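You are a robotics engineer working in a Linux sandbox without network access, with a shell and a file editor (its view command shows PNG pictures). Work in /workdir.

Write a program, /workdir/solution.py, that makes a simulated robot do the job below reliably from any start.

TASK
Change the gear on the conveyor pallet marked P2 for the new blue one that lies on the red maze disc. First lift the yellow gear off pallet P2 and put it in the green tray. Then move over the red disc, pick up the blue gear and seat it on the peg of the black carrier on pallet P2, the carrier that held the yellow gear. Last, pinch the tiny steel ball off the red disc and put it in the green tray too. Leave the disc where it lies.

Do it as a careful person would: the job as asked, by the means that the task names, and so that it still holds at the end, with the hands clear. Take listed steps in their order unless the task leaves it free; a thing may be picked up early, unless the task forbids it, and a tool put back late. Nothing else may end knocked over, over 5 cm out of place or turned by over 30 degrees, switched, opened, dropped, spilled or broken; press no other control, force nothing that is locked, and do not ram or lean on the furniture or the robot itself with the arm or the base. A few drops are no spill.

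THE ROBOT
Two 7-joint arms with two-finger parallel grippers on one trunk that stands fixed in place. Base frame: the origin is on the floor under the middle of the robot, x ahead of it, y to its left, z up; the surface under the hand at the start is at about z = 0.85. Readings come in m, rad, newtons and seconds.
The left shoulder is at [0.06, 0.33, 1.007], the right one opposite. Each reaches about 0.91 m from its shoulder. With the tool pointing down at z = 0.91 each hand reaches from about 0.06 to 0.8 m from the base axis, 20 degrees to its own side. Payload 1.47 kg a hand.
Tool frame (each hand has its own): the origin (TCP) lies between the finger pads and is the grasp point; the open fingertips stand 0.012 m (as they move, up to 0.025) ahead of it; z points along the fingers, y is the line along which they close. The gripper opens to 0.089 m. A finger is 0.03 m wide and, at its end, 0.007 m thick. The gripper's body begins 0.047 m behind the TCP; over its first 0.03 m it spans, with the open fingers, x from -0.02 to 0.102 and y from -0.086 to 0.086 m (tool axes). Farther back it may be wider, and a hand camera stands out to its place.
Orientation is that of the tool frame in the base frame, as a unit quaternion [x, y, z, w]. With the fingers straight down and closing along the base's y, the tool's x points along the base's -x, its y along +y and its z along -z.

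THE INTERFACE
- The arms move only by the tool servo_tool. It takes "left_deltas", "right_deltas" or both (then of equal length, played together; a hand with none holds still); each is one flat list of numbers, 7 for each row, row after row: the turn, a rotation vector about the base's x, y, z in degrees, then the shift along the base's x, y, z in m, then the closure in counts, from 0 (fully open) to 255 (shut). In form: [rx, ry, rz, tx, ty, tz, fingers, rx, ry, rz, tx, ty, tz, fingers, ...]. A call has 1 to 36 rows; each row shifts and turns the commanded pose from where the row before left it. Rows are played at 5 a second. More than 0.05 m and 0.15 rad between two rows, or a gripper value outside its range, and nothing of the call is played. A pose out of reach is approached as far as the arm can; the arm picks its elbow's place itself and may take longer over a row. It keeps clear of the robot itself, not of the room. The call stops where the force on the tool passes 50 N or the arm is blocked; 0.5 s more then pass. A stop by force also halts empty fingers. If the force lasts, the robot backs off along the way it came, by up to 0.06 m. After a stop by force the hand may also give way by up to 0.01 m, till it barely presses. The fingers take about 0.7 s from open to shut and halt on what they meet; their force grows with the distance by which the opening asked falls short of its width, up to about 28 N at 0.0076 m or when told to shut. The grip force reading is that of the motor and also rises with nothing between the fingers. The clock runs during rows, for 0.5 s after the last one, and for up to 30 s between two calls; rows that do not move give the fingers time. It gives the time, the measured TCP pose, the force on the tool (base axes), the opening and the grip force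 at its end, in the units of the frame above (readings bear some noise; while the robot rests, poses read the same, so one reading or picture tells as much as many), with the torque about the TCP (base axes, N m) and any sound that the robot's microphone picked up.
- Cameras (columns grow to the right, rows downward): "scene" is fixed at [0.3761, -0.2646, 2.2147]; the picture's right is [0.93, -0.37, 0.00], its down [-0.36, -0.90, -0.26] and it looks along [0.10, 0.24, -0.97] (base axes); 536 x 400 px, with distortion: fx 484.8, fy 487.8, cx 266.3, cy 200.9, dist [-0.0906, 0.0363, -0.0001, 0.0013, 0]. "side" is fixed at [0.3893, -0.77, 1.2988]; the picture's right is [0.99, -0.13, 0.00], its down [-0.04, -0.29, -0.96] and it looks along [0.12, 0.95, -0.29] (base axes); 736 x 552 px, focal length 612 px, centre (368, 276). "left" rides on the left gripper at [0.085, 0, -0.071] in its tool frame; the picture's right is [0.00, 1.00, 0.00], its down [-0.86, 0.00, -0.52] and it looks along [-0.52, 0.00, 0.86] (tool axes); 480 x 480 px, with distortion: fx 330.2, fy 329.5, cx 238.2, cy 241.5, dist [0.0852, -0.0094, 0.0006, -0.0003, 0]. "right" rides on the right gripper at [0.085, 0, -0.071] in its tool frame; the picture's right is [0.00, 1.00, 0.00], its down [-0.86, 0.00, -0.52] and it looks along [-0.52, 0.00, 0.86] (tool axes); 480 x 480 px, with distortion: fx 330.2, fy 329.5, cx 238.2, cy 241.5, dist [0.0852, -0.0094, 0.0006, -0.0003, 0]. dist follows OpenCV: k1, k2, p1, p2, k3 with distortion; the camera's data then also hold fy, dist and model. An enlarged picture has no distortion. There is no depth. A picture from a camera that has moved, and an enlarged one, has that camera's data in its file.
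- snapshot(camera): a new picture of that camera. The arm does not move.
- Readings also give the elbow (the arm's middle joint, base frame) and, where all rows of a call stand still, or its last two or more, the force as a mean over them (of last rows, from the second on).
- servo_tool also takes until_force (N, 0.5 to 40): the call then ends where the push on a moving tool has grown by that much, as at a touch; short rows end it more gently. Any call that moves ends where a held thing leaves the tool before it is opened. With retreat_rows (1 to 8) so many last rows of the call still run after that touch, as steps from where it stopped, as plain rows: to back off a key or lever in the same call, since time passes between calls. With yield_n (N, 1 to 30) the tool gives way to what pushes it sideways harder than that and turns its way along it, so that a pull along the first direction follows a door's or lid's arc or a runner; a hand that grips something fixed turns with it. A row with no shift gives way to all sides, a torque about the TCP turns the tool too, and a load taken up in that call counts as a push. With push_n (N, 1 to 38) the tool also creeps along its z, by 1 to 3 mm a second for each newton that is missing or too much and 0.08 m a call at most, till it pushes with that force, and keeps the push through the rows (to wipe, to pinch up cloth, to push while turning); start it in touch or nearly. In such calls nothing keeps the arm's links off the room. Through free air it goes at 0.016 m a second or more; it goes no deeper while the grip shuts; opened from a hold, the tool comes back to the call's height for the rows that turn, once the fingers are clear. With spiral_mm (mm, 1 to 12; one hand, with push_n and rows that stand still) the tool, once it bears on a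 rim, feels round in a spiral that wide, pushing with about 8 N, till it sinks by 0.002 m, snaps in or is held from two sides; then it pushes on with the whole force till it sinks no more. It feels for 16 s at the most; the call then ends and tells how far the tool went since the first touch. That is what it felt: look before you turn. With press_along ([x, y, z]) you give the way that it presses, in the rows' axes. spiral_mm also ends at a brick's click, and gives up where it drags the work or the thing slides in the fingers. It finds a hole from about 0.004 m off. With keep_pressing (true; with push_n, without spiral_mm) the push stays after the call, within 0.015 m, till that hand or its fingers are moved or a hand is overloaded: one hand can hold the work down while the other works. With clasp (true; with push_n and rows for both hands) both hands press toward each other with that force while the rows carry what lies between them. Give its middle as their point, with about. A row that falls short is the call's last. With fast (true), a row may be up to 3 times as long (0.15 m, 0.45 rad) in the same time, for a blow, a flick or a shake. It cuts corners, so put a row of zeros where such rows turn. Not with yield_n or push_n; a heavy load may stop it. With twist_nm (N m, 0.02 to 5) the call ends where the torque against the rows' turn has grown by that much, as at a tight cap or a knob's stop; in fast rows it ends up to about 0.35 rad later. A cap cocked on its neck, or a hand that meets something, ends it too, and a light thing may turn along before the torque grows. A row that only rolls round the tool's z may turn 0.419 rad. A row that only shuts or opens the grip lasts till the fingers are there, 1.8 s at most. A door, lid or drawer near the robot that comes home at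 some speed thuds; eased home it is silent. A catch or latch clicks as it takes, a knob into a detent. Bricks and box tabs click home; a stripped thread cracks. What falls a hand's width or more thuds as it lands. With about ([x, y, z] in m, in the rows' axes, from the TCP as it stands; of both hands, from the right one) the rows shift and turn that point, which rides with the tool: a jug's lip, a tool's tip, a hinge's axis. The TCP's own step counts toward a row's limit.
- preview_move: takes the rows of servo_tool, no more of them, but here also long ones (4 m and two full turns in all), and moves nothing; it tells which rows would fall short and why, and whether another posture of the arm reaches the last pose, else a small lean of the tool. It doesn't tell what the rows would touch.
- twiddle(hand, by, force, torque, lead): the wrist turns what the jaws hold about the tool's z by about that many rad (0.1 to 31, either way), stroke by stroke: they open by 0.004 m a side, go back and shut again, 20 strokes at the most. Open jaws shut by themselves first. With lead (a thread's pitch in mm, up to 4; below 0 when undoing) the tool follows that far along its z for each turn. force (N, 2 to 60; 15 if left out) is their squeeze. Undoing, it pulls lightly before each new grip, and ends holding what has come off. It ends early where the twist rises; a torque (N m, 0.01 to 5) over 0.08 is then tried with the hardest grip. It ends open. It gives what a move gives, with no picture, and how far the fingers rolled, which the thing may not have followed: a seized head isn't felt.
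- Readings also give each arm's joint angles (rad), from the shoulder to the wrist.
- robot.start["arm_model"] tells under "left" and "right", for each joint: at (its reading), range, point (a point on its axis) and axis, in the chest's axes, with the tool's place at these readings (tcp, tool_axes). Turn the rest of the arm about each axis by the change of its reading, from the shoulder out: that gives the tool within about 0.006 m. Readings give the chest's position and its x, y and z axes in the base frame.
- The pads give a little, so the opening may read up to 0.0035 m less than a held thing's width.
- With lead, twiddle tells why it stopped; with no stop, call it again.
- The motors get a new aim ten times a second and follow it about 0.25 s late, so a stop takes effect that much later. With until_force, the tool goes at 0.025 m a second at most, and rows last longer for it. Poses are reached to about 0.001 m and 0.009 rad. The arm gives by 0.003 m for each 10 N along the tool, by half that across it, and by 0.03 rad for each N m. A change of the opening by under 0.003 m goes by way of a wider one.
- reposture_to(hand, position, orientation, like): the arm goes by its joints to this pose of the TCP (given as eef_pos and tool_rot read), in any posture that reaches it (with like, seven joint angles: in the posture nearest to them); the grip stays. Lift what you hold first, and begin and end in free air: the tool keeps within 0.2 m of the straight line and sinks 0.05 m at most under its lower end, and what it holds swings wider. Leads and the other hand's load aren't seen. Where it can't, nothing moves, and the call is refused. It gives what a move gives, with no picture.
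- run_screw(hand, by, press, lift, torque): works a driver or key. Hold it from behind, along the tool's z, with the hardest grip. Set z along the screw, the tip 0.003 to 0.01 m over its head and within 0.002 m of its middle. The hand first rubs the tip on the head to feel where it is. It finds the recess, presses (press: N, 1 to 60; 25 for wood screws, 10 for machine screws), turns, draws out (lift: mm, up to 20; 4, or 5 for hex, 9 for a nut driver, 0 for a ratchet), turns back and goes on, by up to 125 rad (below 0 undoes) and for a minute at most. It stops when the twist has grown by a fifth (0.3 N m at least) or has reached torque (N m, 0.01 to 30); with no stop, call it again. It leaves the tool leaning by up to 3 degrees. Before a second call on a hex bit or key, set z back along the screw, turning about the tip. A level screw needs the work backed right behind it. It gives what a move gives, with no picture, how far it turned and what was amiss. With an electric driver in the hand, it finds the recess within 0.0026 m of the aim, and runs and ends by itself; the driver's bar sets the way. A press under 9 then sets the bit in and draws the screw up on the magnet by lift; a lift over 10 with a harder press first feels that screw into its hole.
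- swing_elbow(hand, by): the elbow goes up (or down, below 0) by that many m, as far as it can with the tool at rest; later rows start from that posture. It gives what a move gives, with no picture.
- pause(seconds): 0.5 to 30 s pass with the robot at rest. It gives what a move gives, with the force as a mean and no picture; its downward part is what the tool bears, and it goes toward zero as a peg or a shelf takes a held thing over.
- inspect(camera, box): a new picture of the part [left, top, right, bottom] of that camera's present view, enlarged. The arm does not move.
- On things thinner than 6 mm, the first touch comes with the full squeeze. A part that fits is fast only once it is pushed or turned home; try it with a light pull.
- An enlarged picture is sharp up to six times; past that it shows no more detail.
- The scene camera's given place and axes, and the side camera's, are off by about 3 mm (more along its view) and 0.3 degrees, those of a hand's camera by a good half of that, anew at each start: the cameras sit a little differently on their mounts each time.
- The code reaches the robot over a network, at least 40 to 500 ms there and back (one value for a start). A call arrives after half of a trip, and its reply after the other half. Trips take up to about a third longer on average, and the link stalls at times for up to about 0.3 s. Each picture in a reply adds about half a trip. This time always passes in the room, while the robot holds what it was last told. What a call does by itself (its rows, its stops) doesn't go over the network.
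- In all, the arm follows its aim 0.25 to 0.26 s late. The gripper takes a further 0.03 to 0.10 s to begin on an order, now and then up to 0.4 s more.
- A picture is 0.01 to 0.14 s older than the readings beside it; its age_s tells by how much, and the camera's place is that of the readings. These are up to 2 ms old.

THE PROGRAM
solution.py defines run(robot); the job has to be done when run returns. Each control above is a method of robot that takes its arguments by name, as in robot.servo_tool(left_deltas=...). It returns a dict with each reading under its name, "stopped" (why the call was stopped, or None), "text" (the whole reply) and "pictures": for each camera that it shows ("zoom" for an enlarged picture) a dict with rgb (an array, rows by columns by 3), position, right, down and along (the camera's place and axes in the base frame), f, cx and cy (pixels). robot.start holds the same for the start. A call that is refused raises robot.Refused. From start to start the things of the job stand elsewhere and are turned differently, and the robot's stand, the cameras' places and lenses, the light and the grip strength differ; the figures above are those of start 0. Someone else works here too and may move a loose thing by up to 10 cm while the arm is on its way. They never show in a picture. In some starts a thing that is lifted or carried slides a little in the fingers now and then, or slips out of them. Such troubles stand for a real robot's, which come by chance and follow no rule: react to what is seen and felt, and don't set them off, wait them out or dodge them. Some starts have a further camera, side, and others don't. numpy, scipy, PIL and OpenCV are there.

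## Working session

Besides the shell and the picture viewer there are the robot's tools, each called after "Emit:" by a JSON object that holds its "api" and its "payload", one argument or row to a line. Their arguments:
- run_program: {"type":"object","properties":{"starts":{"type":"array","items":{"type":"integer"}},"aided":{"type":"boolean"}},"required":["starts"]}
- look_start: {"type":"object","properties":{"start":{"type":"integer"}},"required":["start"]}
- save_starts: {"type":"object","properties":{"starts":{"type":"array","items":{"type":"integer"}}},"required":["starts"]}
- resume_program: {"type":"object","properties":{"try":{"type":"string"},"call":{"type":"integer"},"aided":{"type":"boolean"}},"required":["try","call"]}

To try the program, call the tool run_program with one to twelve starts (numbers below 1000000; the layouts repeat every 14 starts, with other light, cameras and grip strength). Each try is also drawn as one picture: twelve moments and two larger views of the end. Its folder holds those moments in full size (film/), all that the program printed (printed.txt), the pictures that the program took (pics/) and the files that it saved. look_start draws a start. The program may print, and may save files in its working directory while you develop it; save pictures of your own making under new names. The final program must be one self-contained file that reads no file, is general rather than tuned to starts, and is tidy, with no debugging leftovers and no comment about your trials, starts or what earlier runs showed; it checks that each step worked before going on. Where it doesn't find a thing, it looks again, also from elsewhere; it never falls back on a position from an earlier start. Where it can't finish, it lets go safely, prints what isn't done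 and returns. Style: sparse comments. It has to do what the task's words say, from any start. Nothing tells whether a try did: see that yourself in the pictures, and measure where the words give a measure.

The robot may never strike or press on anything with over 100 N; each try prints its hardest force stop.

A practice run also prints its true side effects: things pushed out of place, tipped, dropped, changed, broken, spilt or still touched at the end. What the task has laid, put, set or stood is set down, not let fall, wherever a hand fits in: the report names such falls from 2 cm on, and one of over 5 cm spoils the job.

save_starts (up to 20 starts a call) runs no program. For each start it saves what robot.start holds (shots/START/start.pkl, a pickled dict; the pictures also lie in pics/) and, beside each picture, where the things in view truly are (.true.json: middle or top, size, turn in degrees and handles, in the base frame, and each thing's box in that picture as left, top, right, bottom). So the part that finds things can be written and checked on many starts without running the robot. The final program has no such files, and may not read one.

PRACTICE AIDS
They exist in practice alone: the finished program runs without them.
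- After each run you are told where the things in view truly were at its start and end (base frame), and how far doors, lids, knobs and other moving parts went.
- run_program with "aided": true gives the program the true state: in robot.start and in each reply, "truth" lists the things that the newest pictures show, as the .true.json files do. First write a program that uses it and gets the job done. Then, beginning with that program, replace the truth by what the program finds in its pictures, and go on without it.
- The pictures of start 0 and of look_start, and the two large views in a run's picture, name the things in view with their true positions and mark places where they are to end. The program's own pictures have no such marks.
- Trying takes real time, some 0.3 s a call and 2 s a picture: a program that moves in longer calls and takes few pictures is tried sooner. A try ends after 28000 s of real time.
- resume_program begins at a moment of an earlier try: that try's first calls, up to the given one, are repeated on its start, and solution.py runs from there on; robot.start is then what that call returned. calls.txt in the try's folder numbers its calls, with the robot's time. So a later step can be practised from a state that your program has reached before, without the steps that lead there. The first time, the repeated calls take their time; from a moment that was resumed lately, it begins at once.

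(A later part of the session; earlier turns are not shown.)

Emit:
{"api": "run_program", "payload": {
  "starts": [212,213,214,215,216,217,218,219,220,221,222,223],
  "aided": false
}}

```text
start 212: the program ran to its end; ended at 172 s after 89 calls; force stops 0; side effects: none; picture: runs/045_start212/film.png
truly, at the start (base frame, m): 9-tooth gear middle [0.733, -0.143, 1.026], turned -73.0 degrees; good tray top [0.486, 0.235, 0.854], turned -30.0 degrees; 12-tooth gear middle [0.46, -0.06, 0.892], turned -90.0 degrees; carrier top [0.732, -0.143, 1.008], turned -90.0 degrees; steel ball middle [0.447, -0.115, 0.878], turned -112.0 degrees; start button middle [0.352, -0.607, 0.918], slid to -0.0 (shut 0.0, open 0.004); mode switch middle [0.428, -0.612, 0.924], turned to 0.0 degrees (shut 0.0, open 90.0); stop button middle [0.352, -0.663, 0.918], slid to -0.0 (shut 0.0, open 0.004); loading stop switch middle [0.428, -0.678, 0.924], turned to 0.0 degrees (shut 0.0, open 90.0); jog button middle [0.352, -0.719, 0.918], slid to -0.0 (shut 0.0, open 0.004); inspection stop switch middle [0.428, -0.744, 0.924], turned to 0.0 degrees (shut 0.0, open 90.0); check button middle [0.352, -0.775, 0.918], slid to -0.0 (shut 0.0, open 0.004); passed-parts tray middle [0.486, 0.235, 0.885], turned -30.0 degrees; ring light switch middle [0.428, -0.81, 0.924], turned to 0.0 degrees (shut 0.0, open 90.0); reset button middle [0.352, -0.831, 0.918], slid to -0.0 (shut 0.0, open 0.004); maze disc middle [0.44, -0.06, 0.862], turned -90.0 degrees
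truly, at the end (base frame, m): 9-tooth gear middle [0.499, 0.239, 0.872], turned -70.0 degrees; good tray top [0.486, 0.235, 0.854], turned -30.0 degrees; 12-tooth gear middle [0.732, -0.143, 1.026], turned -70.0 degrees; carrier top [0.732, -0.143, 1.008], turned -90.0 degrees; steel ball middle [0.438, 0.262, 0.858], turned -92.0 degrees; start button middle [0.352, -0.607, 0.918], slid to -0.0 (shut 0.0, open 0.004); mode switch middle [0.428, -0.612, 0.924], turned to 0.0 degrees (shut 0.0, open 90.0); 10-tooth gear middle [0.36, 0.8, 0.868], turned 90.0 degrees
truly, parts that move: start button slides from 0 (shut) to 4 (open) mm: -0 at the start, -0 to -0 on the way, -0 at the end; mode switch turns from 0 (shut) to 90 (open) degrees: 0 at the start, 0 to 0 on the way, 0 at the end; stop button slides from 0 (shut) to 4 (open) mm: -0 at the start, -0 to -0 on the way, -0 at the end; loading stop switch turns from 0 (shut) to 90 (open) degrees: 0 at the start, 0 to 0 on the way, 0 at the end; jog button slides from 0 (shut) to 4 (open) mm: -0 at the start, -0 to -0 on the way, -0 at the end; inspection stop switch turns from 0 (shut) to 90 (open) degrees: 0 at the start, 0 to 0 on the way, 0 at the end; check button slides from 0 (shut) to 4 (open) mm: -0 at the start, -0 to -0 on the way, -0 at the end; ring light switch turns from 0 (shut) to 90 (open) degrees: 0 at the start, 0 to 0 on the way, 0 at the end

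start 213: the program ran to its end; ended at 240 s after 112 calls; force stops 0; side effects: none; picture: runs/045_start213/film.png
truly, at the start (base frame, m): 9-tooth gear middle [0.783, -0.094, 1.026], turned -73.0 degrees; good tray top [0.471, 0.461, 0.854], turned 110.0 degrees; 12-tooth gear middle [0.51, -0.01, 0.892], turned -90.0 degrees; carrier top [0.782, -0.093, 1.008], turned -90.0 degrees; steel ball middle [0.449, 0.063, 0.878], turned -54.0 degrees; start button middle [0.402, -0.557, 0.918], slid to -0.0 (shut 0.0, open 0.004); stop button middle [0.402, -0.613, 0.918], slid to -0.0 (shut 0.0, open 0.004); mode switch middle [0.478, -0.562, 0.924], turned to 0.0 degrees (shut 0.0, open 90.0); loading stop switch middle [0.478, -0.628, 0.924], turned to 0.0 degrees (shut 0.0, open 90.0); jog button middle [0.402, -0.669, 0.918], slid to -0.0 (shut 0.0, open 0.004); inspection stop switch middle [0.478, -0.694, 0.924], turned to 0.0 degrees (shut 0.0, open 90.0); check button middle [0.402, -0.725, 0.918], slid to -0.0 (shut 0.0, open 0.004)
truly, at the end (base frame, m): 9-tooth gear middle [0.476, 0.451, 0.872], turned -10.0 degrees; good tray top [0.471, 0.461, 0.854], turned 110.0 degrees; 12-tooth gear middle [0.784, -0.093, 1.026], turned -140.0 degrees; carrier top [0.783, -0.093, 1.008], turned -90.0 degrees; steel ball middle [0.45, 0.515, 0.858], turned 86.0 degrees; start button middle [0.402, -0.557, 0.918], slid to -0.0 (shut 0.0, open 0.004); stop button middle [0.402, -0.613, 0.918], slid to -0.0 (shut 0.0, open 0.004); jog button middle [0.402, -0.669, 0.918], slid to -0.0 (shut 0.0, open 0.004); check button middle [0.402, -0.725, 0.918], slid to -0.0 (shut 0.0, open 0.004); mode switch middle [0.478, -0.562, 0.924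], turned to 0.0 degrees (shut 0.0, open 90.0); loading stop switch middle [0.478, -0.628, 0.924], turned to 0.0 degrees (shut 0.0, open 90.0); reset button middle [0.402, -0.781, 0.918], slid to -0.0 (shut 0.0, open 0.004); inspection stop switch middle [0.478, -0.694, 0.924], turned to 0.0 degrees (shut 0.0, open 90.0); ring light switch middle [0.478, -0.76, 0.924], turned to 0.0 degrees (shut 0.0, open 90.0); passed-parts tray middle [0.471, 0.461, 0.885], turned 110.0 degrees; emergency stop middle [0.425, -0.865, 0.946], slid to 0.0 (shut 0.0, open 0.009)
truly, parts that move: start button slides from 0 (shut) to 4 (open) mm: -0 at the start, -0 to -0 on the way, -0 at the end; stop button slides from 0 (shut) to 4 (open) mm: -0 at the start, -0 to -0 on the way, -0 at the end; mode switch turns from 0 (shut) to 90 (open) degrees: 0 at the start, 0 to 0 on the way, 0 at the end; loading stop switch turns from 0 (shut) to 90 (open) degrees: 0 at the start, 0 to 0 on the way, 0 at the end; jog button slides from 0 (shut) to 4 (open) mm: -0 at the start, -0 to -0 on the way, -0 at the end; inspection stop switch turns from 0 (shut) to 90 (open) degrees: 0 at the start, 0 to 0 on the way, 0 at the end; check button slides from 0 (shut) to 4 (open) mm: -0 at the start, -0 to -0 on the way, -0 at the end; reset button slides from 0 (shut) to 4 (open) mm: -0 at the start, -0 to -0 on the way, -0 at the end

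start 214: the program ran to its end; ended at 270 s after 125 calls; force stops 0; side effects: none; picture: runs/045_start214/film.png
truly, at the start (base frame, m): 9-tooth gear middle [0.733, -0.144, 1.026], turned -73.0 degrees; good tray top [0.507, 0.442, 0.854], turned 83.0 degrees; 12-tooth gear middle [0.46, -0.06, 0.892], turned -90.0 degrees; carrier top [0.732, -0.143, 1.008], turned -90.0 degrees; mode switch middle [0.428, -0.612, 0.924], turned to 0.0 degrees (shut 0.0, open 90.0); start button middle [0.352, -0.607, 0.918], slid to -0.0 (shut 0.0, open 0.004); loading stop switch middle [0.428, -0.678, 0.924], turned to 0.0 degrees (shut 0.0, open 90.0); stop button middle [0.352, -0.663, 0.918], slid to -0.0 (shut 0.0, open 0.004); jog button middle [0.352, -0.719, 0.918], slid to -0.0 (shut 0.0, open 0.004); inspection stop switch middle [0.428, -0.744, 0.924], turned to 0.0 degrees (shut 0.0, open 90.0); check button middle [0.352, -0.775, 0.918], slid to -0.0 (shut 0.0, open 0.004); passed-parts tray middle [0.507, 0.442, 0.885], turned 83.0 degrees; conveyor pallet middle [0.733, 0.217, 0.995], turned -90.0 degrees
truly, at the end (base frame, m): 9-tooth gear middle [0.519, 0.45, 0.872], turned -30.0 degrees; good tray top [0.508, 0.442, 0.854], turned 83.0 degrees; 12-tooth gear middle [0.733, -0.142, 1.026], turned -71.0 degrees; carrier top [0.732, -0.142, 1.008], turned -90.0 degrees; steel ball middle [0.502, 0.386, 0.858], turned 150.0 degrees; start button middle [0.352, -0.607, 0.918], slid to -0.0 (shut 0.0, open 0.004); stop button middle [0.352, -0.663, 0.918], slid to -0.0 (shut 0.0, open 0.004); jog button middle [0.352, -0.719, 0.918], slid to -0.0 (shut 0.0, open 0.004); mode switch middle [0.428, -0.612, 0.924], turned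 to 0.0 degrees (shut 0.0, open 90.0); loading stop switch middle [0.428, -0.678, 0.924], turned to 0.0 degrees (shut 0.0, open 90.0); check button middle [0.352, -0.775, 0.918], slid to -0.0 (shut 0.0, open 0.004); 10-tooth gear middle [0.36, 0.8, 0.868], turned 90.0 degrees
truly, parts that move: mode switch turns from 0 (shut) to 90 (open) degrees: 0 at the start, 0 to 0 on the way, 0 at the end; start button slides from 0 (shut) to 4 (open) mm: -0 at the start, -0 to -0 on the way, -0 at the end; loading stop switch turns from 0 (shut) to 90 (open) degrees: 0 at the start, 0 to 0 on the way, 0 at the end; stop button slides from 0 (shut) to 4 (open) mm: -0 at the start, -0 to -0 on the way, -0 at the end; jog button slides from 0 (shut) to 4 (open) mm: -0 at the start, -0 to -0 on the way, -0 at the end; inspection stop switch turns from 0 (shut) to 90 (open) degrees: 0 at the start, 0 to 0 on the way, 0 at the end; check button slides from 0 (shut) to 4 (open) mm: -0 at the start, -0 to -0 on the way, -0 at the end; interlock plunger slides from 0 (shut) to 21 (open) mm: -0 at the start, -0 to -0 on the way, -0 at the end

start 215: the program ran to its end; ended at 188 s after 88 calls; force stops 0; side effects: none; picture: runs/045_start215/film.png
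truly, at the start (base frame, m): 9-tooth gear middle [0.683, -0.194, 1.026], turned -73.0 degrees; good tray top [0.346, 0.171, 0.854], turned -84.0 degrees; 12-tooth gear middle [0.41, -0.11, 0.892], turned -90.0 degrees; carrier top [0.682, -0.193, 1.008], turned -90.0 degrees; steel ball middle [0.336, -0.149, 0.878], turned -110.0 degrees; passed-parts tray middle [0.346, 0.171, 0.885], turned -84.0 degrees; loading stop finger middle [0.657, 0.08, 0.983], slid to -0.0 (shut 0.0, open 0.042); conveyor pallet middle [0.683, 0.167, 0.995], turned -90.0 degrees; maze disc middle [0.39, -0.11, 0.862], turned -90.0 degrees; gear carrier middle [0.682, -0.193, 1.015], turned -90.0 degrees; inspection stop finger middle [0.657, -0.28, 0.983], slid to -0.0 (shut 0.0, open 0.042); conveyor pallet middle [0.682, -0.193, 0.995], turned -90.0 degrees
truly, at the end (base frame, m): 9-tooth gear middle [0.355, 0.179, 0.872], turned -80.0 degrees; good tray top [0.347, 0.171, 0.854], turned -84.0 degrees; 12-tooth gear middle [0.683, -0.192, 1.026], turned -90.0 degrees; carrier top [0.683, -0.193, 1.008], turned -90.0 degrees; steel ball middle [0.352, 0.115, 0.858], turned -50.0 degrees; start button middle [0.302, -0.657, 0.918], slid to -0.0 (shut 0.0, open 0.004); stop button middle [0.302, -0.713, 0.918], slid to -0.0 (shut 0.0, open 0.004); mode switch middle [0.378, -0.662, 0.924], turned to 0.0 degrees (shut 0.0, open 90.0); jog button middle [0.302, -0.769, 0.918], slid to -0.0 (shut 0.0, open 0.004); loading stop switch middle [0.378, -0.728, 0.924], turned to 0.0 degrees (shut 0.0, open 90.0); check button middle [0.302, -0.825, 0.918], slid to -0.0 (shut 0.0, open 0.004); 10-tooth gear middle [0.31, 0.75, 0.868], turned 90.0 degrees; inspection stop switch middle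 [0.378, -0.794, 0.924], turned to 0.0 degrees (shut 0.0, open 90.0); ring light switch middle [0.378, -0.86, 0.924], turned to 0.0 degrees (shut 0.0, open 90.0); 14-tooth gear middle [0.425, 0.755, 0.868], turned 85.0 degrees
truly, parts that move: loading stop finger slides from 0 (shut) to 42 (open) mm: -0 at the start, -0 to -0 on the way, -0 at the end; inspection stop finger slides from 0 (shut) to 42 (open) mm: -0 at the start, -0 to -0 on the way, -0 at the end; start button slides from 0 (shut) to 4 (open) mm: -0 at the start, -0 to -0 on the way, -0 at the end; stop button slides from 0 (shut) to 4 (open) mm: -0 at the start, -0 to -0 on the way, -0 at the end; mode switch turns from 0 (shut) to 90 (open) degrees: 0 at the start, 0 to 0 on the way, 0 at the end; jog button slides from 0 (shut) to 4 (open) mm: -0 at the start, -0 to -0 on the way, -0 at the end; loading stop switch turns from 0 (shut) to 90 (open) degrees: 0 at the start, 0 to 0 on the way, 0 at the end; check button slides from 0 (shut) to 4 (open) mm: -0 at the start, -0 to -0 on the way, -0 at the end

start 216: the program ran to its end; ended at 271 s after 117 calls; force stops 0; side effects: none; picture: runs/045_start216/film.png
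truly, at the start (base frame, m): 9-tooth gear middle [0.783, -0.144, 1.026], turned -73.0 degrees; good tray top [0.539, 0.287, 0.854], turned 86.0 degrees; 12-tooth gear middle [0.51, -0.06, 0.892], turned -90.0 degrees; carrier top [0.782, -0.143, 1.008], turned -90.0 degrees; steel ball middle [0.576, -0.074, 0.878], turned 25.0 degrees; loading stop switch middle [0.478, -0.678, 0.924], turned to 0.0 degrees (shut 0.0, open 90.0); mode switch middle [0.478, -0.612, 0.924], turned to 0.0 degrees (shut 0.0, open 90.0); stop button middle [0.402, -0.663, 0.918], slid to -0.0 (shut 0.0, open 0.004); start button middle [0.402, -0.607, 0.918], slid to -0.0 (shut 0.0, open 0.004); inspection stop switch middle [0.478, -0.744, 0.924], turned to 0.0 degrees (shut 0.0, open 90.0); jog button middle [0.402, -0.719, 0.918], slid to -0.0 (shut 0.0, open 0.004); check button middle [0.402, -0.775, 0.918], slid to -0.0 (shut 0.0, open 0.004); ring light switch middle [0.478, -0.81, 0.924], turned to 0.0 degrees (shut 0.0, open 90.0); reset button middle [0.402, -0.831, 0.918], slid to -0.0 (shut 0.0, open 0.004); speed dial middle [0.562, -0.832, 0.924], turned to 90.0 degrees (shut 0.0, open 180.0); emergency stop middle [0.425, -0.915, 0.946], slid to 0.0 (shut 0.0, open 0.009)
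truly, at the end (base frame, m): 9-tooth gear middle [0.549, 0.276, 0.872], turned -1.0 degrees; good tray top [0.539, 0.287, 0.854], turned 86.0 degrees; 12-tooth gear middle [0.784, -0.144, 1.026], turned -70.0 degrees; carrier top [0.783, -0.143, 1.008], turned -90.0 degrees; steel ball middle [0.541, 0.344, 0.858], turned 165.0 degrees; start button middle [0.402, -0.607, 0.918], slid to -0.0 (shut 0.0, open 0.004); stop button middle [0.402, -0.663, 0.918], slid to -0.0 (shut 0.0, open 0.004); jog button middle [0.402, -0.719, 0.918], slid to -0.0 (shut 0.0, open 0.004); mode switch middle [0.478, -0.612, 0.924], turned to 0.0 degrees (shut 0.0, open 90.0); check button middle [0.402, -0.775, 0.918], slid to -0.0 (shut 0.0, open 0.004); loading stop switch middle [0.478, -0.678, 0.924], turned to 0.0 degrees (shut 0.0, open 90.0); inspection stop switch middle [0.478, -0.744, 0.924], turned to 0.0 degrees (shut 0.0, open 90.0); reset button middle [0.402, -0.831, 0.918], slid to -0.0 (shut 0.0, open 0.004)
truly, parts that move: loading stop switch turns from 0 (shut) to 90 (open) degrees: 0 at the start, 0 to 0 on the way, 0 at the end; mode switch turns from 0 (shut) to 90 (open) degrees: 0 at the start, 0 to 0 on the way, 0 at the end; stop button slides from 0 (shut) to 4 (open) mm: -0 at the start, -0 to -0 on the way, -0 at the end; start button slides from 0 (shut) to 4 (open) mm: -0 at the start, -0 to -0 on the way, -0 at the end; inspection stop switch turns from 0 (shut) to 90 (open) degrees: 0 at the start, 0 to 0 on the way, 0 at the end; jog button slides from 0 (shut) to 4 (open) mm: -0 at the start, -0 to -0 on the way, -0 at the end; check button slides from 0 (shut) to 4 (open) mm: -0 at the start, -0 to -0 on the way, -0 at the end; ring light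 switch turns from 0 (shut) to 90 (open) degrees: 0 at the start, 0 to 0 on the way, 0 at the end
Setback: the right hand does not see the blue gear under it

start 217: the program ran to its end; ended at 247 s after 134 calls; force stops 0; side effects: none; picture: runs/045_start217/film.png
truly, at the start (base frame, m): 9-tooth gear middle [0.783, -0.144, 1.026], turned -73.0 degrees; good tray top [0.424, 0.345, 0.854], turned 83.0 degrees; 12-tooth gear middle [0.51, -0.06, 0.892], turned -90.0 degrees; carrier top [0.782, -0.143, 1.008], turned -90.0 degrees; start button middle [0.402, -0.607, 0.918], slid to -0.0 (shut 0.0, open 0.004); mode switch middle [0.478, -0.612, 0.924], turned to 0.0 degrees (shut 0.0, open 90.0); stop button middle [0.402, -0.663, 0.918], slid to -0.0 (shut 0.0, open 0.004); loading stop switch middle [0.478, -0.678, 0.924], turned to 0.0 degrees (shut 0.0, open 90.0); jog button middle [0.402, -0.719, 0.918], slid to -0.0 (shut 0.0, open 0.004); inspection stop switch middle [0.478, -0.744, 0.924], turned to 0.0 degrees (shut 0.0, open 90.0); check button middle [0.402, -0.775, 0.918], slid to -0.0 (shut 0.0, open 0.004); ring light switch middle [0.478, -0.81, 0.924], turned to 0.0 degrees (shut 0.0, open 90.0); reset button middle [0.402, -0.831, 0.918], slid to -0.0 (shut 0.0, open 0.004); passed-parts tray middle [0.424, 0.345, 0.885], turned 83.0 degrees; speed dial middle [0.562, -0.832, 0.924], turned to 90.0 degrees (shut 0.0, open 180.0); emergency stop middle [0.425, -0.915, 0.946], slid to 0.0 (shut 0.0, open 0.009)
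truly, at the end (base frame, m): 9-tooth gear middle [0.436, 0.353, 0.872], turned -30.0 degrees; good tray top [0.424, 0.345, 0.854], turned 83.0 degrees; 12-tooth gear middle [0.782, -0.142, 1.026], turned -100.0 degrees; carrier top [0.782, -0.143, 1.008], turned -90.0 degrees; steel ball middle [0.416, 0.288, 0.858], turned -63.0 degrees; start button middle [0.402, -0.607, 0.918], slid to -0.0 (shut 0.0, open 0.004); stop button middle [0.402, -0.663, 0.918], slid to -0.0 (shut 0.0, open 0.004); jog button middle [0.402, -0.719, 0.918], slid to -0.0 (shut 0.0, open 0.004); mode switch middle [0.478, -0.612, 0.924], turned to 0.0 degrees (shut 0.0, open 90.0); check button middle [0.402, -0.775, 0.918], slid to -0.0 (shut 0.0, open 0.004); loading stop switch middle [0.478, -0.678, 0.924], turned to 0.0 degrees (shut 0.0, open 90.0); inspection stop switch middle [0.478, -0.744, 0.924], turned to 0.0 degrees (shut 0.0, open 90.0); reset button middle [0.402, -0.831, 0.918], slid to -0.0 (shut 0.0, open 0.004)
truly, parts that move: start button slides from 0 (shut) to 4 (open) mm: -0 at the start, -0 to -0 on the way, -0 at the end; mode switch turns from 0 (shut) to 90 (open) degrees: 0 at the start, 0 to 0 on the way, 0 at the end; stop button slides from 0 (shut) to 4 (open) mm: -0 at the start, -0 to -0 on the way, -0 at the end; loading stop switch turns from 0 (shut) to 90 (open) degrees: 0 at the start, 0 to 0 on the way, 0 at the end; jog button slides from 0 (shut) to 4 (open) mm: -0 at the start, -0 to -0 on the way, -0 at the end; inspection stop switch turns from 0 (shut) to 90 (open) degrees: 0 at the start, 0 to 0 on the way, 0 at the end; check button slides from 0 (shut) to 4 (open) mm: -0 at the start, -0 to -0 on the way, -0 at the end; ring light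 switch turns from 0 (shut) to 90 (open) degrees: 0 at the start, 0 to 0 on the way, 0 at the end
Setback: the right hand has no way in

start 218: the program ran to its end; ended at 214 s after 93 calls; force stops 0; side effects: none; picture: runs/045_start218/film.png
truly, at the start (base frame, m): 9-tooth gear middle [0.583, -0.193, 1.026], turned -73.0 degrees; good tray top [0.249, 0.232, 0.854], turned 143.0 degrees; 12-tooth gear middle [0.31, -0.11, 0.892], turned -90.0 degrees; carrier top [0.582, -0.193, 1.008], turned -90.0 degrees; steel ball middle [0.217, -0.147, 0.878], turned 112.0 degrees; mode switch middle [0.278, -0.662, 0.924], turned to 0.0 degrees (shut 0.0, open 90.0); loading stop switch middle [0.278, -0.728, 0.924], turned to 0.0 degrees (shut 0.0, open 90.0); start button middle [0.202, -0.657, 0.918], slid to -0.0 (shut 0.0, open 0.004); stop button middle [0.202, -0.713, 0.918], slid to -0.0 (shut 0.0, open 0.004); inspection stop switch middle [0.278, -0.794, 0.924], turned to 0.0 degrees (shut 0.0, open 90.0); jog button middle [0.202, -0.769, 0.918], slid to -0.0 (shut 0.0, open 0.004); ring light switch middle [0.278, -0.86, 0.924], turned to 0.0 degrees (shut 0.0, open 90.0); check button middle [0.202, -0.825, 0.918], slid to -0.0 (shut 0.0, open 0.004); conveyor pallet middle [0.582, 0.167, 0.995], turned -90.0 degrees; speed dial middle [0.362, -0.882, 0.924], turned to 90.0 degrees (shut 0.0, open 180.0); passed-parts tray middle [0.249, 0.232, 0.885], turned 143.0 degrees
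truly, at the end (base frame, m): 9-tooth gear middle [0.251, 0.222, 0.872], turned 71.0 degrees; good tray top [0.249, 0.232, 0.854], turned 143.0 degrees; 12-tooth gear middle [0.582, -0.192, 1.026], turned -100.0 degrees; carrier top [0.582, -0.193, 1.008], turned -90.0 degrees; steel ball middle [0.204, 0.265, 0.858], turned 143.0 degrees; start button middle [0.202, -0.657, 0.918], slid to -0.0 (shut 0.0, open 0.004); mode switch middle [0.278, -0.662, 0.924], turned to 0.0 degrees (shut 0.0, open 90.0); stop button middle [0.202, -0.713, 0.918], slid to -0.0 (shut 0.0, open 0.004); loading stop switch middle [0.278, -0.728, 0.924], turned to 0.0 degrees (shut 0.0, open 90.0); jog button middle [0.202, -0.769, 0.918], slid to -0.0 (shut 0.0, open 0.004); inspection stop switch middle [0.278, -0.794, 0.924], turned to 0.0 degrees (shut 0.0, open 90.0); check button middle [0.202, -0.825, 0.918], slid to -0.0 (shut 0.0, open 0.004); 10-tooth gear middle [0.21, 0.75, 0.868], turned 90.0 degrees; 14-tooth gear middle [0.325, 0.755, 0.868], turned 85.0 degrees; ring light switch middle [0.278, -0.86, 0.924], turned to 0.0 degrees (shut 0.0, open 90.0); reset button middle [0.202, -0.881, 0.918], slid to -0.0 (shut 0.0, open 0.004)
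truly, parts that move: mode switch turns from 0 (shut) to 90 (open) degrees: 0 at the start, 0 to 0 on the way, 0 at the end; loading stop switch turns from 0 (shut) to 90 (open) degrees: 0 at the start, 0 to 0 on the way, 0 at the end; start button slides from 0 (shut) to 4 (open) mm: -0 at the start, -0 to -0 on the way, -0 at the end; stop button slides from 0 (shut) to 4 (open) mm: -0 at the start, -0 to -0 on the way, -0 at the end; inspection stop switch turns from 0 (shut) to 90 (open) degrees: 0 at the start, 0 to 0 on the way, 0 at the end; jog button slides from 0 (shut) to 4 (open) mm: -0 at the start, -0 to -0 on the way, -0 at the end; ring light switch turns from 0 (shut) to 90 (open) degrees: 0 at the start, 0 to 0 on the way, 0 at the end; check button slides from 0 (shut) to 4 (open) mm: -0 at the start, -0 to -0 on the way, -0 at the end

start 219: the program ran to its end; ended at 223 s after 111 calls; force stops 0; side effects: none; picture: runs/045_start219/film.png
truly, at the start (base frame, m): 9-tooth gear middle [0.583, -0.193, 1.026], turned -73.0 degrees; good tray top [0.242, 0.245, 0.854], turned 151.0 degrees; 12-tooth gear middle [0.31, -0.11, 0.892], turned -90.0 degrees; carrier top [0.582, -0.193, 1.008], turned -90.0 degrees; mode switch middle [0.278, -0.662, 0.924], turned to 0.0 degrees (shut 0.0, open 90.0); conveyor pallet middle [0.582, 0.167, 0.995], turned -90.0 degrees; loading stop switch middle [0.278, -0.728, 0.924], turned to 0.0 degrees (shut 0.0, open 90.0); start button middle [0.202, -0.657, 0.918], slid to -0.0 (shut 0.0, open 0.004); inspection stop switch middle [0.278, -0.794, 0.924], turned to 0.0 degrees (shut 0.0, open 90.0); ring light switch middle [0.278, -0.86, 0.924], turned to 0.0 degrees (shut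 0.0, open 90.0); speed dial middle [0.362, -0.882, 0.924], turned to 90.0 degrees (shut 0.0, open 180.0); passed-parts tray middle [0.242, 0.245, 0.885], turned 151.0 degrees; gear carrier middle [0.582, -0.193, 1.015], turned -90.0 degrees; maze disc middle [0.29, -0.11, 0.862], turned -90.0 degrees; conveyor pallet middle [0.582, -0.193, 0.995], turned -90.0 degrees
truly, at the end (base frame, m): 9-tooth gear middle [0.241, 0.255, 0.872], turned 59.0 degrees; good tray top [0.242, 0.243, 0.854], turned 151.0 degrees; 12-tooth gear middle [0.583, -0.192, 1.026], turned -91.0 degrees; carrier top [0.583, -0.193, 1.008], turned -90.0 degrees; steel ball middle [0.297, 0.214, 0.858], turned 169.0 degrees; start button middle [0.202, -0.657, 0.918], slid to -0.0 (shut 0.0, open 0.004); mode switch middle [0.278, -0.662, 0.924], turned to 0.0 degrees (shut 0.0, open 90.0); stop button middle [0.202, -0.713, 0.918], slid to -0.0 (shut 0.0, open 0.004); loading stop switch middle [0.278, -0.728, 0.924], turned to 0.0 degrees (shut 0.0, open 90.0); inspection stop switch middle [0.278, -0.794, 0.924], turned to 0.0 degrees (shut 0.0, open 90.0); 10-tooth gear middle [0.21, 0.75, 0.868], turned 90.0 degrees; 14-tooth gear middle [0.325, 0.755, 0.868], turned 85.0 degrees; ring light switch middle [0.278, -0.86, 0.924], turned to 0.0 degrees (shut 0.0, open 90.0); speed dial middle [0.362, -0.882, 0.924], turned to 90.0 degrees (shut 0.0, open 180.0)
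truly, parts that move: mode switch turns from 0 (shut) to 90 (open) degrees: 0 at the start, 0 to 0 on the way, 0 at the end; loading stop switch turns from 0 (shut) to 90 (open) degrees: 0 at the start, 0 to 0 on the way, 0 at the end; start button slides from 0 (shut) to 4 (open) mm: -0 at the start, -0 to -0 on the way, -0 at the end; inspection stop switch turns from 0 (shut) to 90 (open) degrees: 0 at the start, 0 to 0 on the way, 0 at the end; ring light switch turns from 0 (shut) to 90 (open) degrees: 0 at the start, 0 to 0 on the way, 0 at the end; speed dial turns from 0 (shut) to 180 (open) degrees: 90 at the start, 90 to 90 on the way, 90 at the end; right bend wheel turns from 0 (shut) to 360 (open) degrees: 0 at the start, 0 to 0 on the way, 0 at the end; stop button slides from 0 (shut) to 4 (open) mm: -0 at the start, -0 to -0 on the way, -0 at the end

start 220: the program ran to its end; ended at 215 s after 111 calls; force stops 0; side effects: none; picture: runs/045_start220/film.png
truly, at the start (base frame, m): 9-tooth gear middle [0.733, -0.143, 1.026], turned -73.0 degrees; good tray top [0.513, 0.426, 0.854], turned 115.0 degrees; 12-tooth gear middle [0.46, -0.06, 0.892], turned -90.0 degrees; carrier top [0.732, -0.143, 1.008], turned -90.0 degrees; steel ball middle [0.427, 0.029, 0.878], turned 71.0 degrees; mode switch middle [0.428, -0.612, 0.924], turned to 0.0 degrees (shut 0.0, open 90.0); start button middle [0.352, -0.607, 0.918], slid to -0.0 (shut 0.0, open 0.004); loading stop switch middle [0.428, -0.678, 0.924], turned to 0.0 degrees (shut 0.0, open 90.0); stop button middle [0.352, -0.663, 0.918], slid to -0.0 (shut 0.0, open 0.004); jog button middle [0.352, -0.719, 0.918], slid to -0.0 (shut 0.0, open 0.004); inspection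 stop switch middle [0.428, -0.744, 0.924], turned to 0.0 degrees (shut 0.0, open 90.0); passed-parts tray middle [0.513, 0.426, 0.885], turned 115.0 degrees; maze disc middle [0.44, -0.06, 0.862], turned -90.0 degrees; loading stop finger middle [0.707, 0.131, 0.983], slid to -0.0 (shut 0.0, open 0.042); conveyor pallet middle [0.732, 0.217, 0.995], turned -90.0 degrees
truly, at the end (base frame, m): 9-tooth gear middle [0.518, 0.421, 0.872], turned -31.0 degrees; good tray top [0.514, 0.427, 0.854], turned 114.0 degrees; 12-tooth gear middle [0.732, -0.143, 1.026], turned -70.0 degrees; carrier top [0.733, -0.143, 1.008], turned -90.0 degrees; steel ball middle [0.492, 0.48, 0.858], turned 40.0 degrees; start button middle [0.352, -0.607, 0.918], slid to -0.0 (shut 0.0, open 0.004); 10-tooth gear middle [0.36, 0.8, 0.868], turned 90.0 degrees
truly, parts that move: mode switch turns from 0 (shut) to 90 (open) degrees: 0 at the start, 0 to 0 on the way, 0 at the end; start button slides from 0 (shut) to 4 (open) mm: -0 at the start, -0 to -0 on the way, -0 at the end; loading stop switch turns from 0 (shut) to 90 (open) degrees: 0 at the start, 0 to 0 on the way, 0 at the end; stop button slides from 0 (shut) to 4 (open) mm: -0 at the start, -0 to -0 on the way, -0 at the end; jog button slides from 0 (shut) to 4 (open) mm: -0 at the start, -0 to -0 on the way, -0 at the end; inspection stop switch turns from 0 (shut) to 90 (open) degrees: 0 at the start, 0 to 0 on the way, 0 at the end; loading stop finger slides from 0 (shut) to 42 (open) mm: -0 at the start, -0 to -0 on the way, -0 at the end; inspection stop finger slides from 0 (shut) to 42 (open) mm: -0 at the start, -0 to -0 on the way, -0 at the end

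start 221: the program ran to its end; ended at 172 s after 91 calls; force stops 0; side effects: none; picture: runs/045_start221/film.png
truly, at the start (base frame, m): 9-tooth gear middle [0.733, -0.144, 1.026], turned -73.0 degrees; good tray top [0.47, 0.267, 0.854], turned -6.0 degrees; 12-tooth gear middle [0.46, -0.06, 0.892], turned -90.0 degrees; carrier top [0.732, -0.143, 1.008], turned -90.0 degrees; steel ball middle [0.38, -0.003, 0.878], turned -132.0 degrees; mode switch middle [0.428, -0.612, 0.924], turned to 0.0 degrees (shut 0.0, open 90.0); start button middle [0.352, -0.607, 0.918], slid to -0.0 (shut 0.0, open 0.004); stop button middle [0.352, -0.663, 0.918], slid to -0.0 (shut 0.0, open 0.004); loading stop switch middle [0.428, -0.678, 0.924], turned to 0.0 degrees (shut 0.0, open 90.0); jog button middle [0.352, -0.719, 0.918], slid to -0.0 (shut 0.0, open 0.004); inspection stop switch middle [0.428, -0.744, 0.924], turned to 0.0 degrees (shut 0.0, open 90.0); check button middle [0.352, -0.775, 0.918], slid to -0.0 (shut 0.0, open 0.004); passed-parts tray middle [0.47, 0.267, 0.885], turned -6.0 degrees; speed dial middle [0.512, -0.832, 0.924], turned to 90.0 degrees (shut 0.0, open 180.0); maze disc middle [0.44, -0.06, 0.862], turned -90.0 degrees
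truly, at the end (base frame, m): 9-tooth gear middle [0.48, 0.265, 0.872], turned -40.0 degrees; good tray top [0.47, 0.267, 0.854], turned -6.0 degrees; 12-tooth gear middle [0.733, -0.143, 1.026], turned -70.0 degrees; carrier top [0.732, -0.143, 1.008], turned -90.0 degrees; steel ball middle [0.414, 0.273, 0.858], turned -81.0 degrees; start button middle [0.352, -0.607, 0.918], slid to -0.0 (shut 0.0, open 0.004); stop button middle [0.352, -0.663, 0.918], slid to -0.0 (shut 0.0, open 0.004); jog button middle [0.352, -0.719, 0.918], slid to -0.0 (shut 0.0, open 0.004); mode switch middle [0.428, -0.612, 0.924], turned to 0.0 degrees (shut 0.0, open 90.0); loading stop switch middle [0.428, -0.678, 0.924], turned to 0.0 degrees (shut 0.0, open 90.0); check button middle [0.352, -0.775, 0.918], slid to -0.0 (shut 0.0, open 0.004); 10-tooth gear middle [0.36, 0.8, 0.868], turned 90.0 degrees
truly, parts that move: mode switch turns from 0 (shut) to 90 (open) degrees: 0 at the start, 0 to 0 on the way, 0 at the end; start button slides from 0 (shut) to 4 (open) mm: -0 at the start, -0 to -0 on the way, -0 at the end; stop button slides from 0 (shut) to 4 (open) mm: -0 at the start, -0 to -0 on the way, -0 at the end; loading stop switch turns from 0 (shut) to 90 (open) degrees: 0 at the start, 0 to 0 on the way, 0 at the end; jog button slides from 0 (shut) to 4 (open) mm: -0 at the start, -0 to -0 on the way, -0 at the end; inspection stop switch turns from 0 (shut) to 90 (open) degrees: 0 at the start, 0 to 0 on the way, 0 at the end; check button slides from 0 (shut) to 4 (open) mm: -0 at the start, -0 to -0 on the way, -0 at the end; speed dial turns from 0 (shut) to 180 (open) degrees: 90 at the start, 90 to 90 on the way, 90 at the end

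start 222: the program ran to its end; ended at 160 s after 90 calls; force stops 0; side effects: none; picture: runs/045_start222/film.png
truly, at the start (base frame, m): 9-tooth gear middle [0.683, -0.144, 1.026], turned -73.0 degrees; good tray top [0.395, 0.304, 0.854], turned -10.0 degrees; 12-tooth gear middle [0.41, -0.06, 0.892], turned -90.0 degrees; carrier top [0.682, -0.143, 1.008], turned -90.0 degrees; steel ball middle [0.475, -0.086, 0.878], turned -161.0 degrees; mode switch middle [0.378, -0.612, 0.924], turned to 0.0 degrees (shut 0.0, open 90.0); start button middle [0.302, -0.607, 0.918], slid to -0.0 (shut 0.0, open 0.004); loading stop switch middle [0.378, -0.678, 0.924], turned to 0.0 degrees (shut 0.0, open 90.0); stop button middle [0.302, -0.663, 0.918], slid to -0.0 (shut 0.0, open 0.004); inspection stop switch middle [0.378, -0.744, 0.924], turned to 0.0 degrees (shut 0.0, open 90.0); jog button middle [0.302, -0.719, 0.918], slid to -0.0 (shut 0.0, open 0.004); check button middle [0.302, -0.775, 0.918], slid to -0.0 (shut 0.0, open 0.004); ring light switch middle [0.378, -0.81, 0.924], turned to 0.0 degrees (shut 0.0, open 90.0); reset button middle [0.302, -0.831, 0.918], slid to -0.0 (shut 0.0, open 0.004); passed-parts tray middle [0.395, 0.304, 0.885], turned -10.0 degrees; conveyor pallet middle [0.683, 0.217, 0.995], turned -90.0 degrees
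truly, at the end (base frame, m): 9-tooth gear middle [0.408, 0.312, 0.872], turned -50.0 degrees; good tray top [0.395, 0.304, 0.854], turned -10.0 degrees; 12-tooth gear middle [0.682, -0.142, 1.026], turned -100.0 degrees; carrier top [0.683, -0.144, 1.008], turned -90.0 degrees; steel ball middle [0.34, 0.314, 0.858], turned -122.0 degrees; start button middle [0.302, -0.607, 0.918], slid to -0.0 (shut 0.0, open 0.004); stop button middle [0.302, -0.663, 0.918], slid to -0.0 (shut 0.0, open 0.004); mode switch middle [0.378, -0.612, 0.924], turned to 0.0 degrees (shut 0.0, open 90.0); jog button middle [0.302, -0.719, 0.918], slid to -0.0 (shut 0.0, open 0.004); loading stop switch middle [0.378, -0.678, 0.924], turned to 0.0 degrees (shut 0.0, open 90.0); check button middle [0.302, -0.775, 0.918], slid to -0.0 (shut 0.0, open 0.004); inspection stop switch middle [0.378, -0.744, 0.924], turned to 0.0 degrees (shut 0.0, open 90.0); reset button middle [0.302, -0.831, 0.918], slid to -0.0 (shut 0.0, open 0.004); ring light switch middle [0.378, -0.81, 0.924], turned to 0.0 degrees (shut 0.0, open 90.0); 10-tooth gear middle [0.31, 0.8, 0.868], turned 90.0 degrees
truly, parts that move: mode switch turns from 0 (shut) to 90 (open) degrees: 0 at the start, 0 to 0 on the way, 0 at the end; start button slides from 0 (shut) to 4 (open) mm: -0 at the start, -0 to -0 on the way, -0 at the end; loading stop switch turns from 0 (shut) to 90 (open) degrees: 0 at the start, 0 to 0 on the way, 0 at the end; stop button slides from 0 (shut) to 4 (open) mm: -0 at the start, -0 to -0 on the way, -0 at the end; inspection stop switch turns from 0 (shut) to 90 (open) degrees: 0 at the start, 0 to 0 on the way, 0 at the end; jog button slides from 0 (shut) to 4 (open) mm: -0 at the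 start, -0 to -0 on the way, -0 at the end; check button slides from 0 (shut) to 4 (open) mm: -0 at the start, -0 to -0 on the way, -0 at the end; ring light switch turns from 0 (shut) to 90 (open) degrees: 0 at the start, 0 to 0 on the way, 0 at the end

start 223: the program ran to its end; ended at 173 s after 89 calls; force stops 0; side effects: none; picture: runs/045_start223/film.png
truly, at the start (base frame, m): 9-tooth gear middle [0.683, -0.144, 1.026], turned -73.0 degrees; good tray top [0.414, 0.268, 0.854], turned -78.0 degrees; 12-tooth gear middle [0.41, -0.06, 0.892], turned -90.0 degrees; carrier top [0.682, -0.143, 1.008], turned -90.0 degrees; steel ball middle [0.339, -0.036, 0.878], turned 39.0 degrees; mode switch middle [0.378, -0.612, 0.924], turned to 0.0 degrees (shut 0.0, open 90.0); loading stop switch middle [0.378, -0.678, 0.924], turned to 0.0 degrees (shut 0.0, open 90.0); inspection stop switch middle [0.378, -0.744, 0.924], turned to 0.0 degrees (shut 0.0, open 90.0); stop button middle [0.302, -0.663, 0.918], slid to -0.0 (shut 0.0, open 0.004); start button middle [0.302, -0.607, 0.918], slid to -0.0 (shut 0.0, open 0.004); speed dial middle [0.462, -0.832, 0.924], turned to 90.0 degrees (shut 0.0, open 180.0); ring light switch middle [0.378, -0.81, 0.924], turned to 0.0 degrees (shut 0.0, open 90.0); jog button middle [0.302, -0.719, 0.918], slid to -0.0 (shut 0.0, open 0.004); check button middle [0.302, -0.775, 0.918], slid to -0.0 (shut 0.0, open 0.004); reset button middle [0.302, -0.831, 0.918], slid to -0.0 (shut 0.0, open 0.004); main switch middle [0.456, -0.92, 0.922], turned to 90.0 degrees (shut 0.0, open 90.0)
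truly, at the end (base frame, m): 9-tooth gear middle [0.425, 0.277, 0.872], turned -80.0 degrees; good tray top [0.415, 0.268, 0.854], turned -78.0 degrees; 12-tooth gear middle [0.683, -0.144, 1.026], turned -100.0 degrees; carrier top [0.682, -0.143, 1.008], turned -90.0 degrees; steel ball middle [0.43, 0.215, 0.858], turned 9.0 degrees; start button middle [0.302, -0.607, 0.918], slid to -0.0 (shut 0.0, open 0.004); stop button middle [0.302, -0.663, 0.918], slid to -0.0 (shut 0.0, open 0.004); mode switch middle [0.378, -0.612, 0.924], turned to 0.0 degrees (shut 0.0, open 90.0); jog button middle [0.302, -0.719, 0.918], slid to -0.0 (shut 0.0, open 0.004); loading stop switch middle [0.378, -0.678, 0.924], turned to 0.0 degrees (shut 0.0, open 90.0); check button middle [0.302, -0.775, 0.918], slid to -0.0 (shut 0.0, open 0.004); inspection stop switch middle [0.378, -0.744, 0.924], turned to 0.0 degrees (shut 0.0, open 90.0); reset button middle [0.302, -0.831, 0.918], slid to -0.0 (shut 0.0, open 0.004); ring light switch middle [0.378, -0.81, 0.924], turned to 0.0 degrees (shut 0.0, open 90.0); 10-tooth gear middle [0.31, 0.8, 0.868], turned 90.0 degrees; emergency stop middle [0.325, -0.915, 0.946], slid to 0.0 (shut 0.0, open 0.009)
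truly, parts that move: mode switch turns from 0 (shut) to 90 (open) degrees: 0 at the start, 0 to 0 on the way, 0 at the end; loading stop switch turns from 0 (shut) to 90 (open) degrees: 0 at the start, 0 to 0 on the way, 0 at the end; inspection stop switch turns from 0 (shut) to 90 (open) degrees: 0 at the start, 0 to 0 on the way, 0 at the end; stop button slides from 0 (shut) to 4 (open) mm: -0 at the start, -0 to -0 on the way, -0 at the end; start button slides from 0 (shut) to 4 (open) mm: -0 at the start, -0 to -0 on the way, -0 at the end; speed dial turns from 0 (shut) to 180 (open) degrees: 90 at the start, 90 to 90 on the way, 90 at the end; ring light switch turns from 0 (shut) to 90 (open) degrees: 0 at the start, 0 to 0 on the way, 0 at the end; jog button slides from 0 (shut) to 4 (open) mm: -0 at the start, -0 to -0 on the way, -0 at the end
```

```bash
cd /workdir && for d in runs/045_start*; do echo "== $d"; cat $d/printed.txt | cut -c1-220 | head -20; done; md5sum solution.py; ls runs/045_start216 runs/045_start216/pics | head -80
```

```text
== runs/045_start212
== runs/045_start213
== runs/045_start214
== runs/045_start215
== runs/045_start216
Setback: the right hand does not see the blue gear under it
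== runs/045_start217
Setback: the right hand has no way in
== runs/045_start218
== runs/045_start219
== runs/045_start220
== runs/045_start221
== runs/045_start222
== runs/045_start223
4b0eeb0dc07793fad4518ba9315c216b  solution.py
runs/045_start216:
calls.txt
film
film.png
pics
printed.txt
solution.py

runs/045_start216/pics:
000_left.json
000_left.png
000_right.json
000_right.png
000_scene.json
000_scene.png
000_side.json
000_side.png
004_scene.json
004_scene.png
007_left.json
007_left.png
009_left.json
009_left.png
012_left.json
012_left.png
017_right.json
017_right.png
020_right.json
020_right.png
025_right.json
025_right.png
028_right.json
028_right.png
037_right.json
037_right.png
042_left.json
042_left.png
045_left.json
045_left.png
050_left.json
050_left.png
053_left.json
053_left.png
062_left.json
062_left.png
064_left.json
064_left.png
067_left.json
067_left.png
071_right.json
071_right.png
074_right.json
074_right.png
076_right.json
076_right.png
078_right.json
078_right.png
081_right.json
081_right.png
087_right.json
087_right.png
090_right.json
090_right.png
092_right.json
092_right.png
104_right.json
104_right.png
106_right.json
106_right.png
109_right.json
109_right.png
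110_zoom.json
110_zoom.png
112_right.json
112_right.png
113_zoom.json
113_zoom.png
115_right.json
115_right.png
116_zoom.json
```

View /workdir/runs/045_start216/film.png

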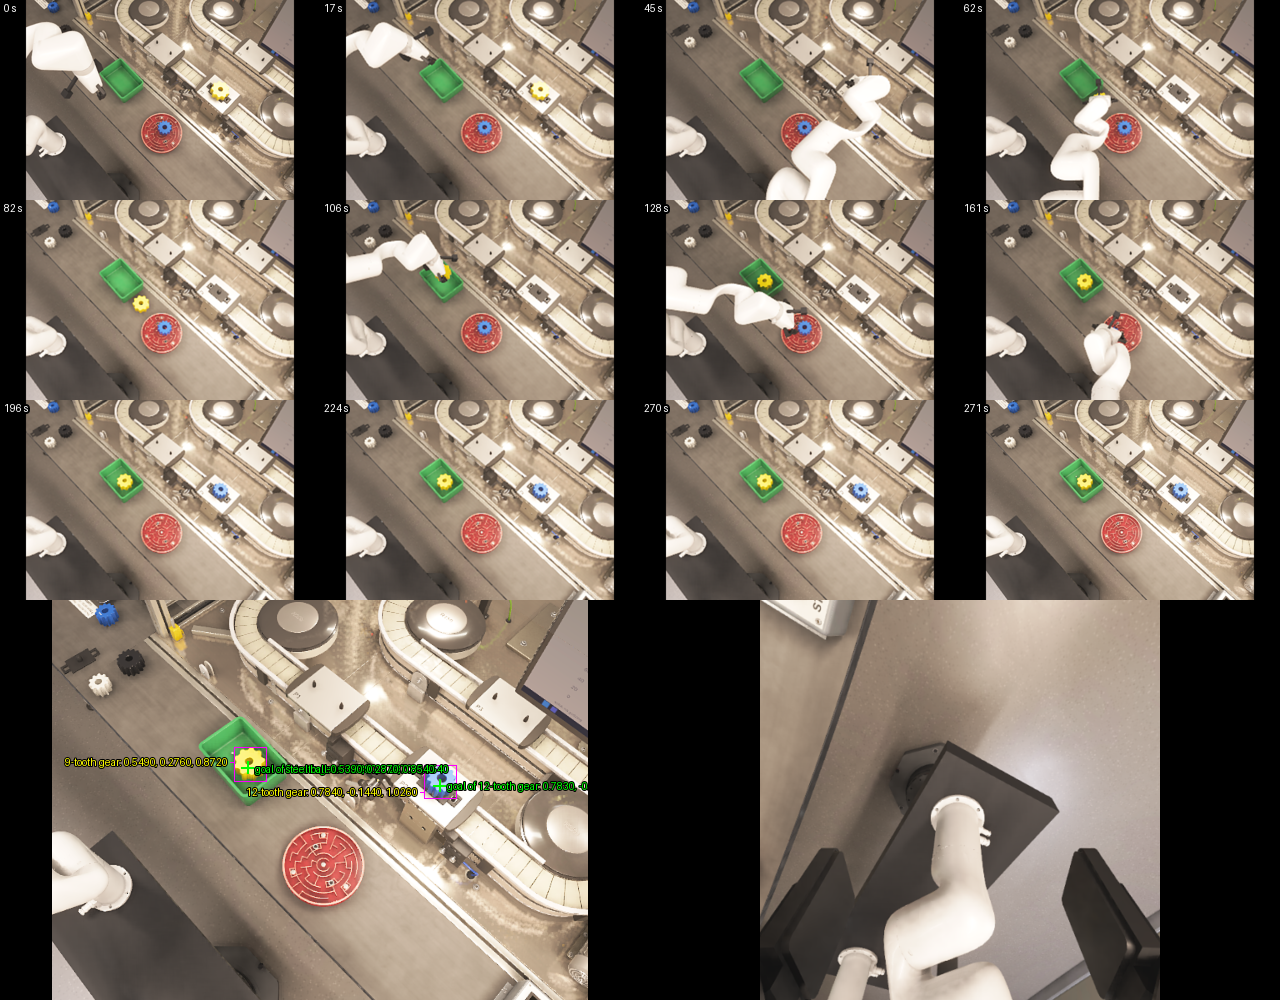

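View /workdir/runs/045_start217/film.png

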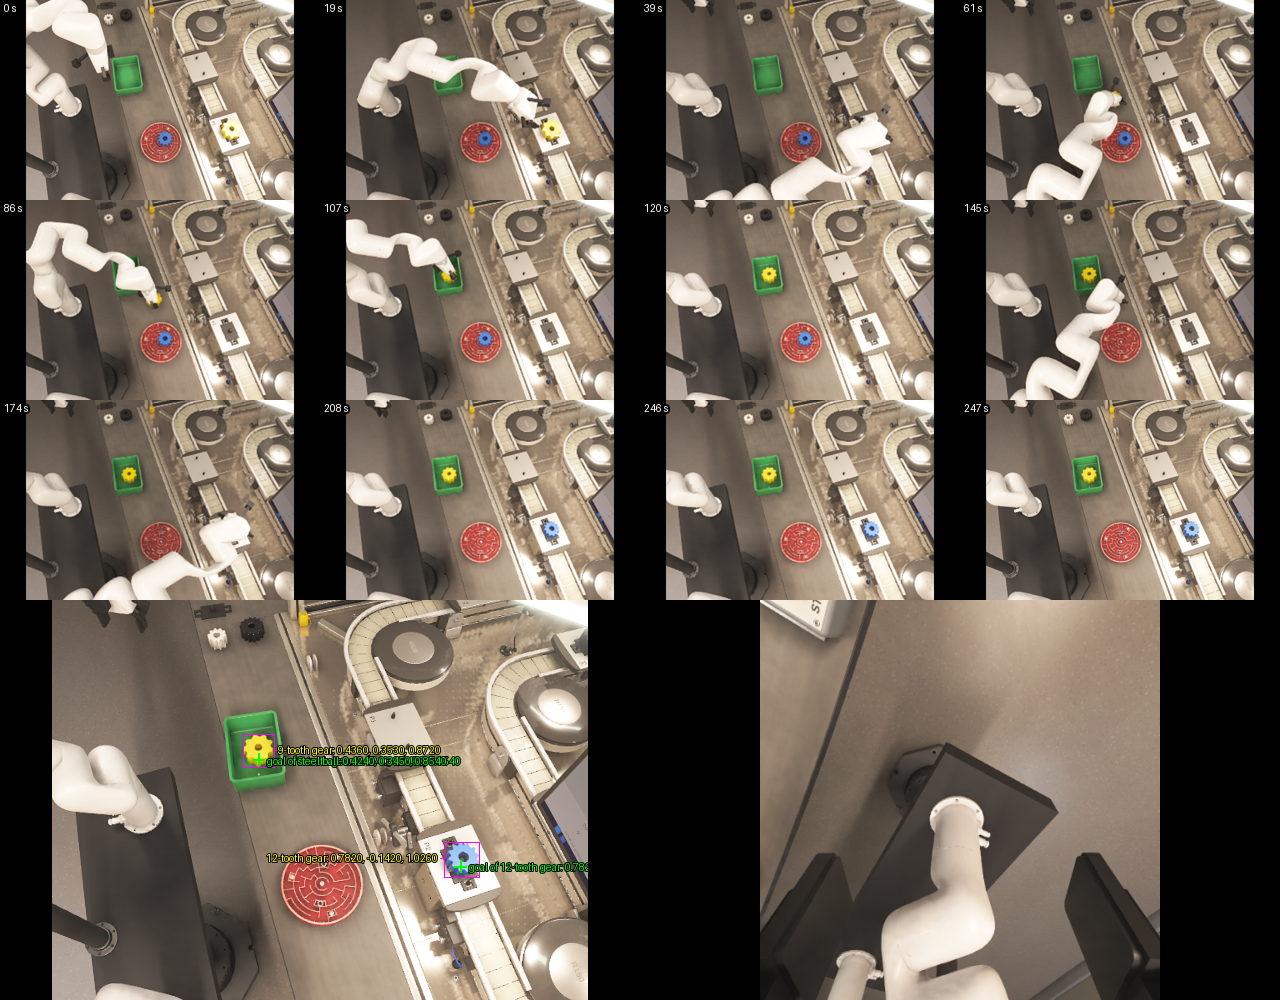

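```bash
cd /workdir && cat dev/short.sh; echo; bash dev/short.sh runs/045_start216 2>&1 | sed -n 55,100p | cut -c1-200; echo ------; bash dev/short.sh runs/045_start217 2>&1 | sed -n 55,125p | cut -c1-200
```

```text
#!/bin/bash
# short.sh run_dir  : compact log
sed 's/ j \[[^]]*\]//; s/ F \[[^]]*\]//; s/\(tilt[0-9]*\) err \[[^]]*\]/\1/; s/stopped:stopped in row \([0-9]*\) ([a-z]* hand): /STOP\1 /; s/{.until_force.: \([0-9.]*\)}/uf\1/; s/, /,/g; s/  */ /g; s/ cam .*//' $1/log.txt | grep -v ' picture ' | cut -c1-130

------
```

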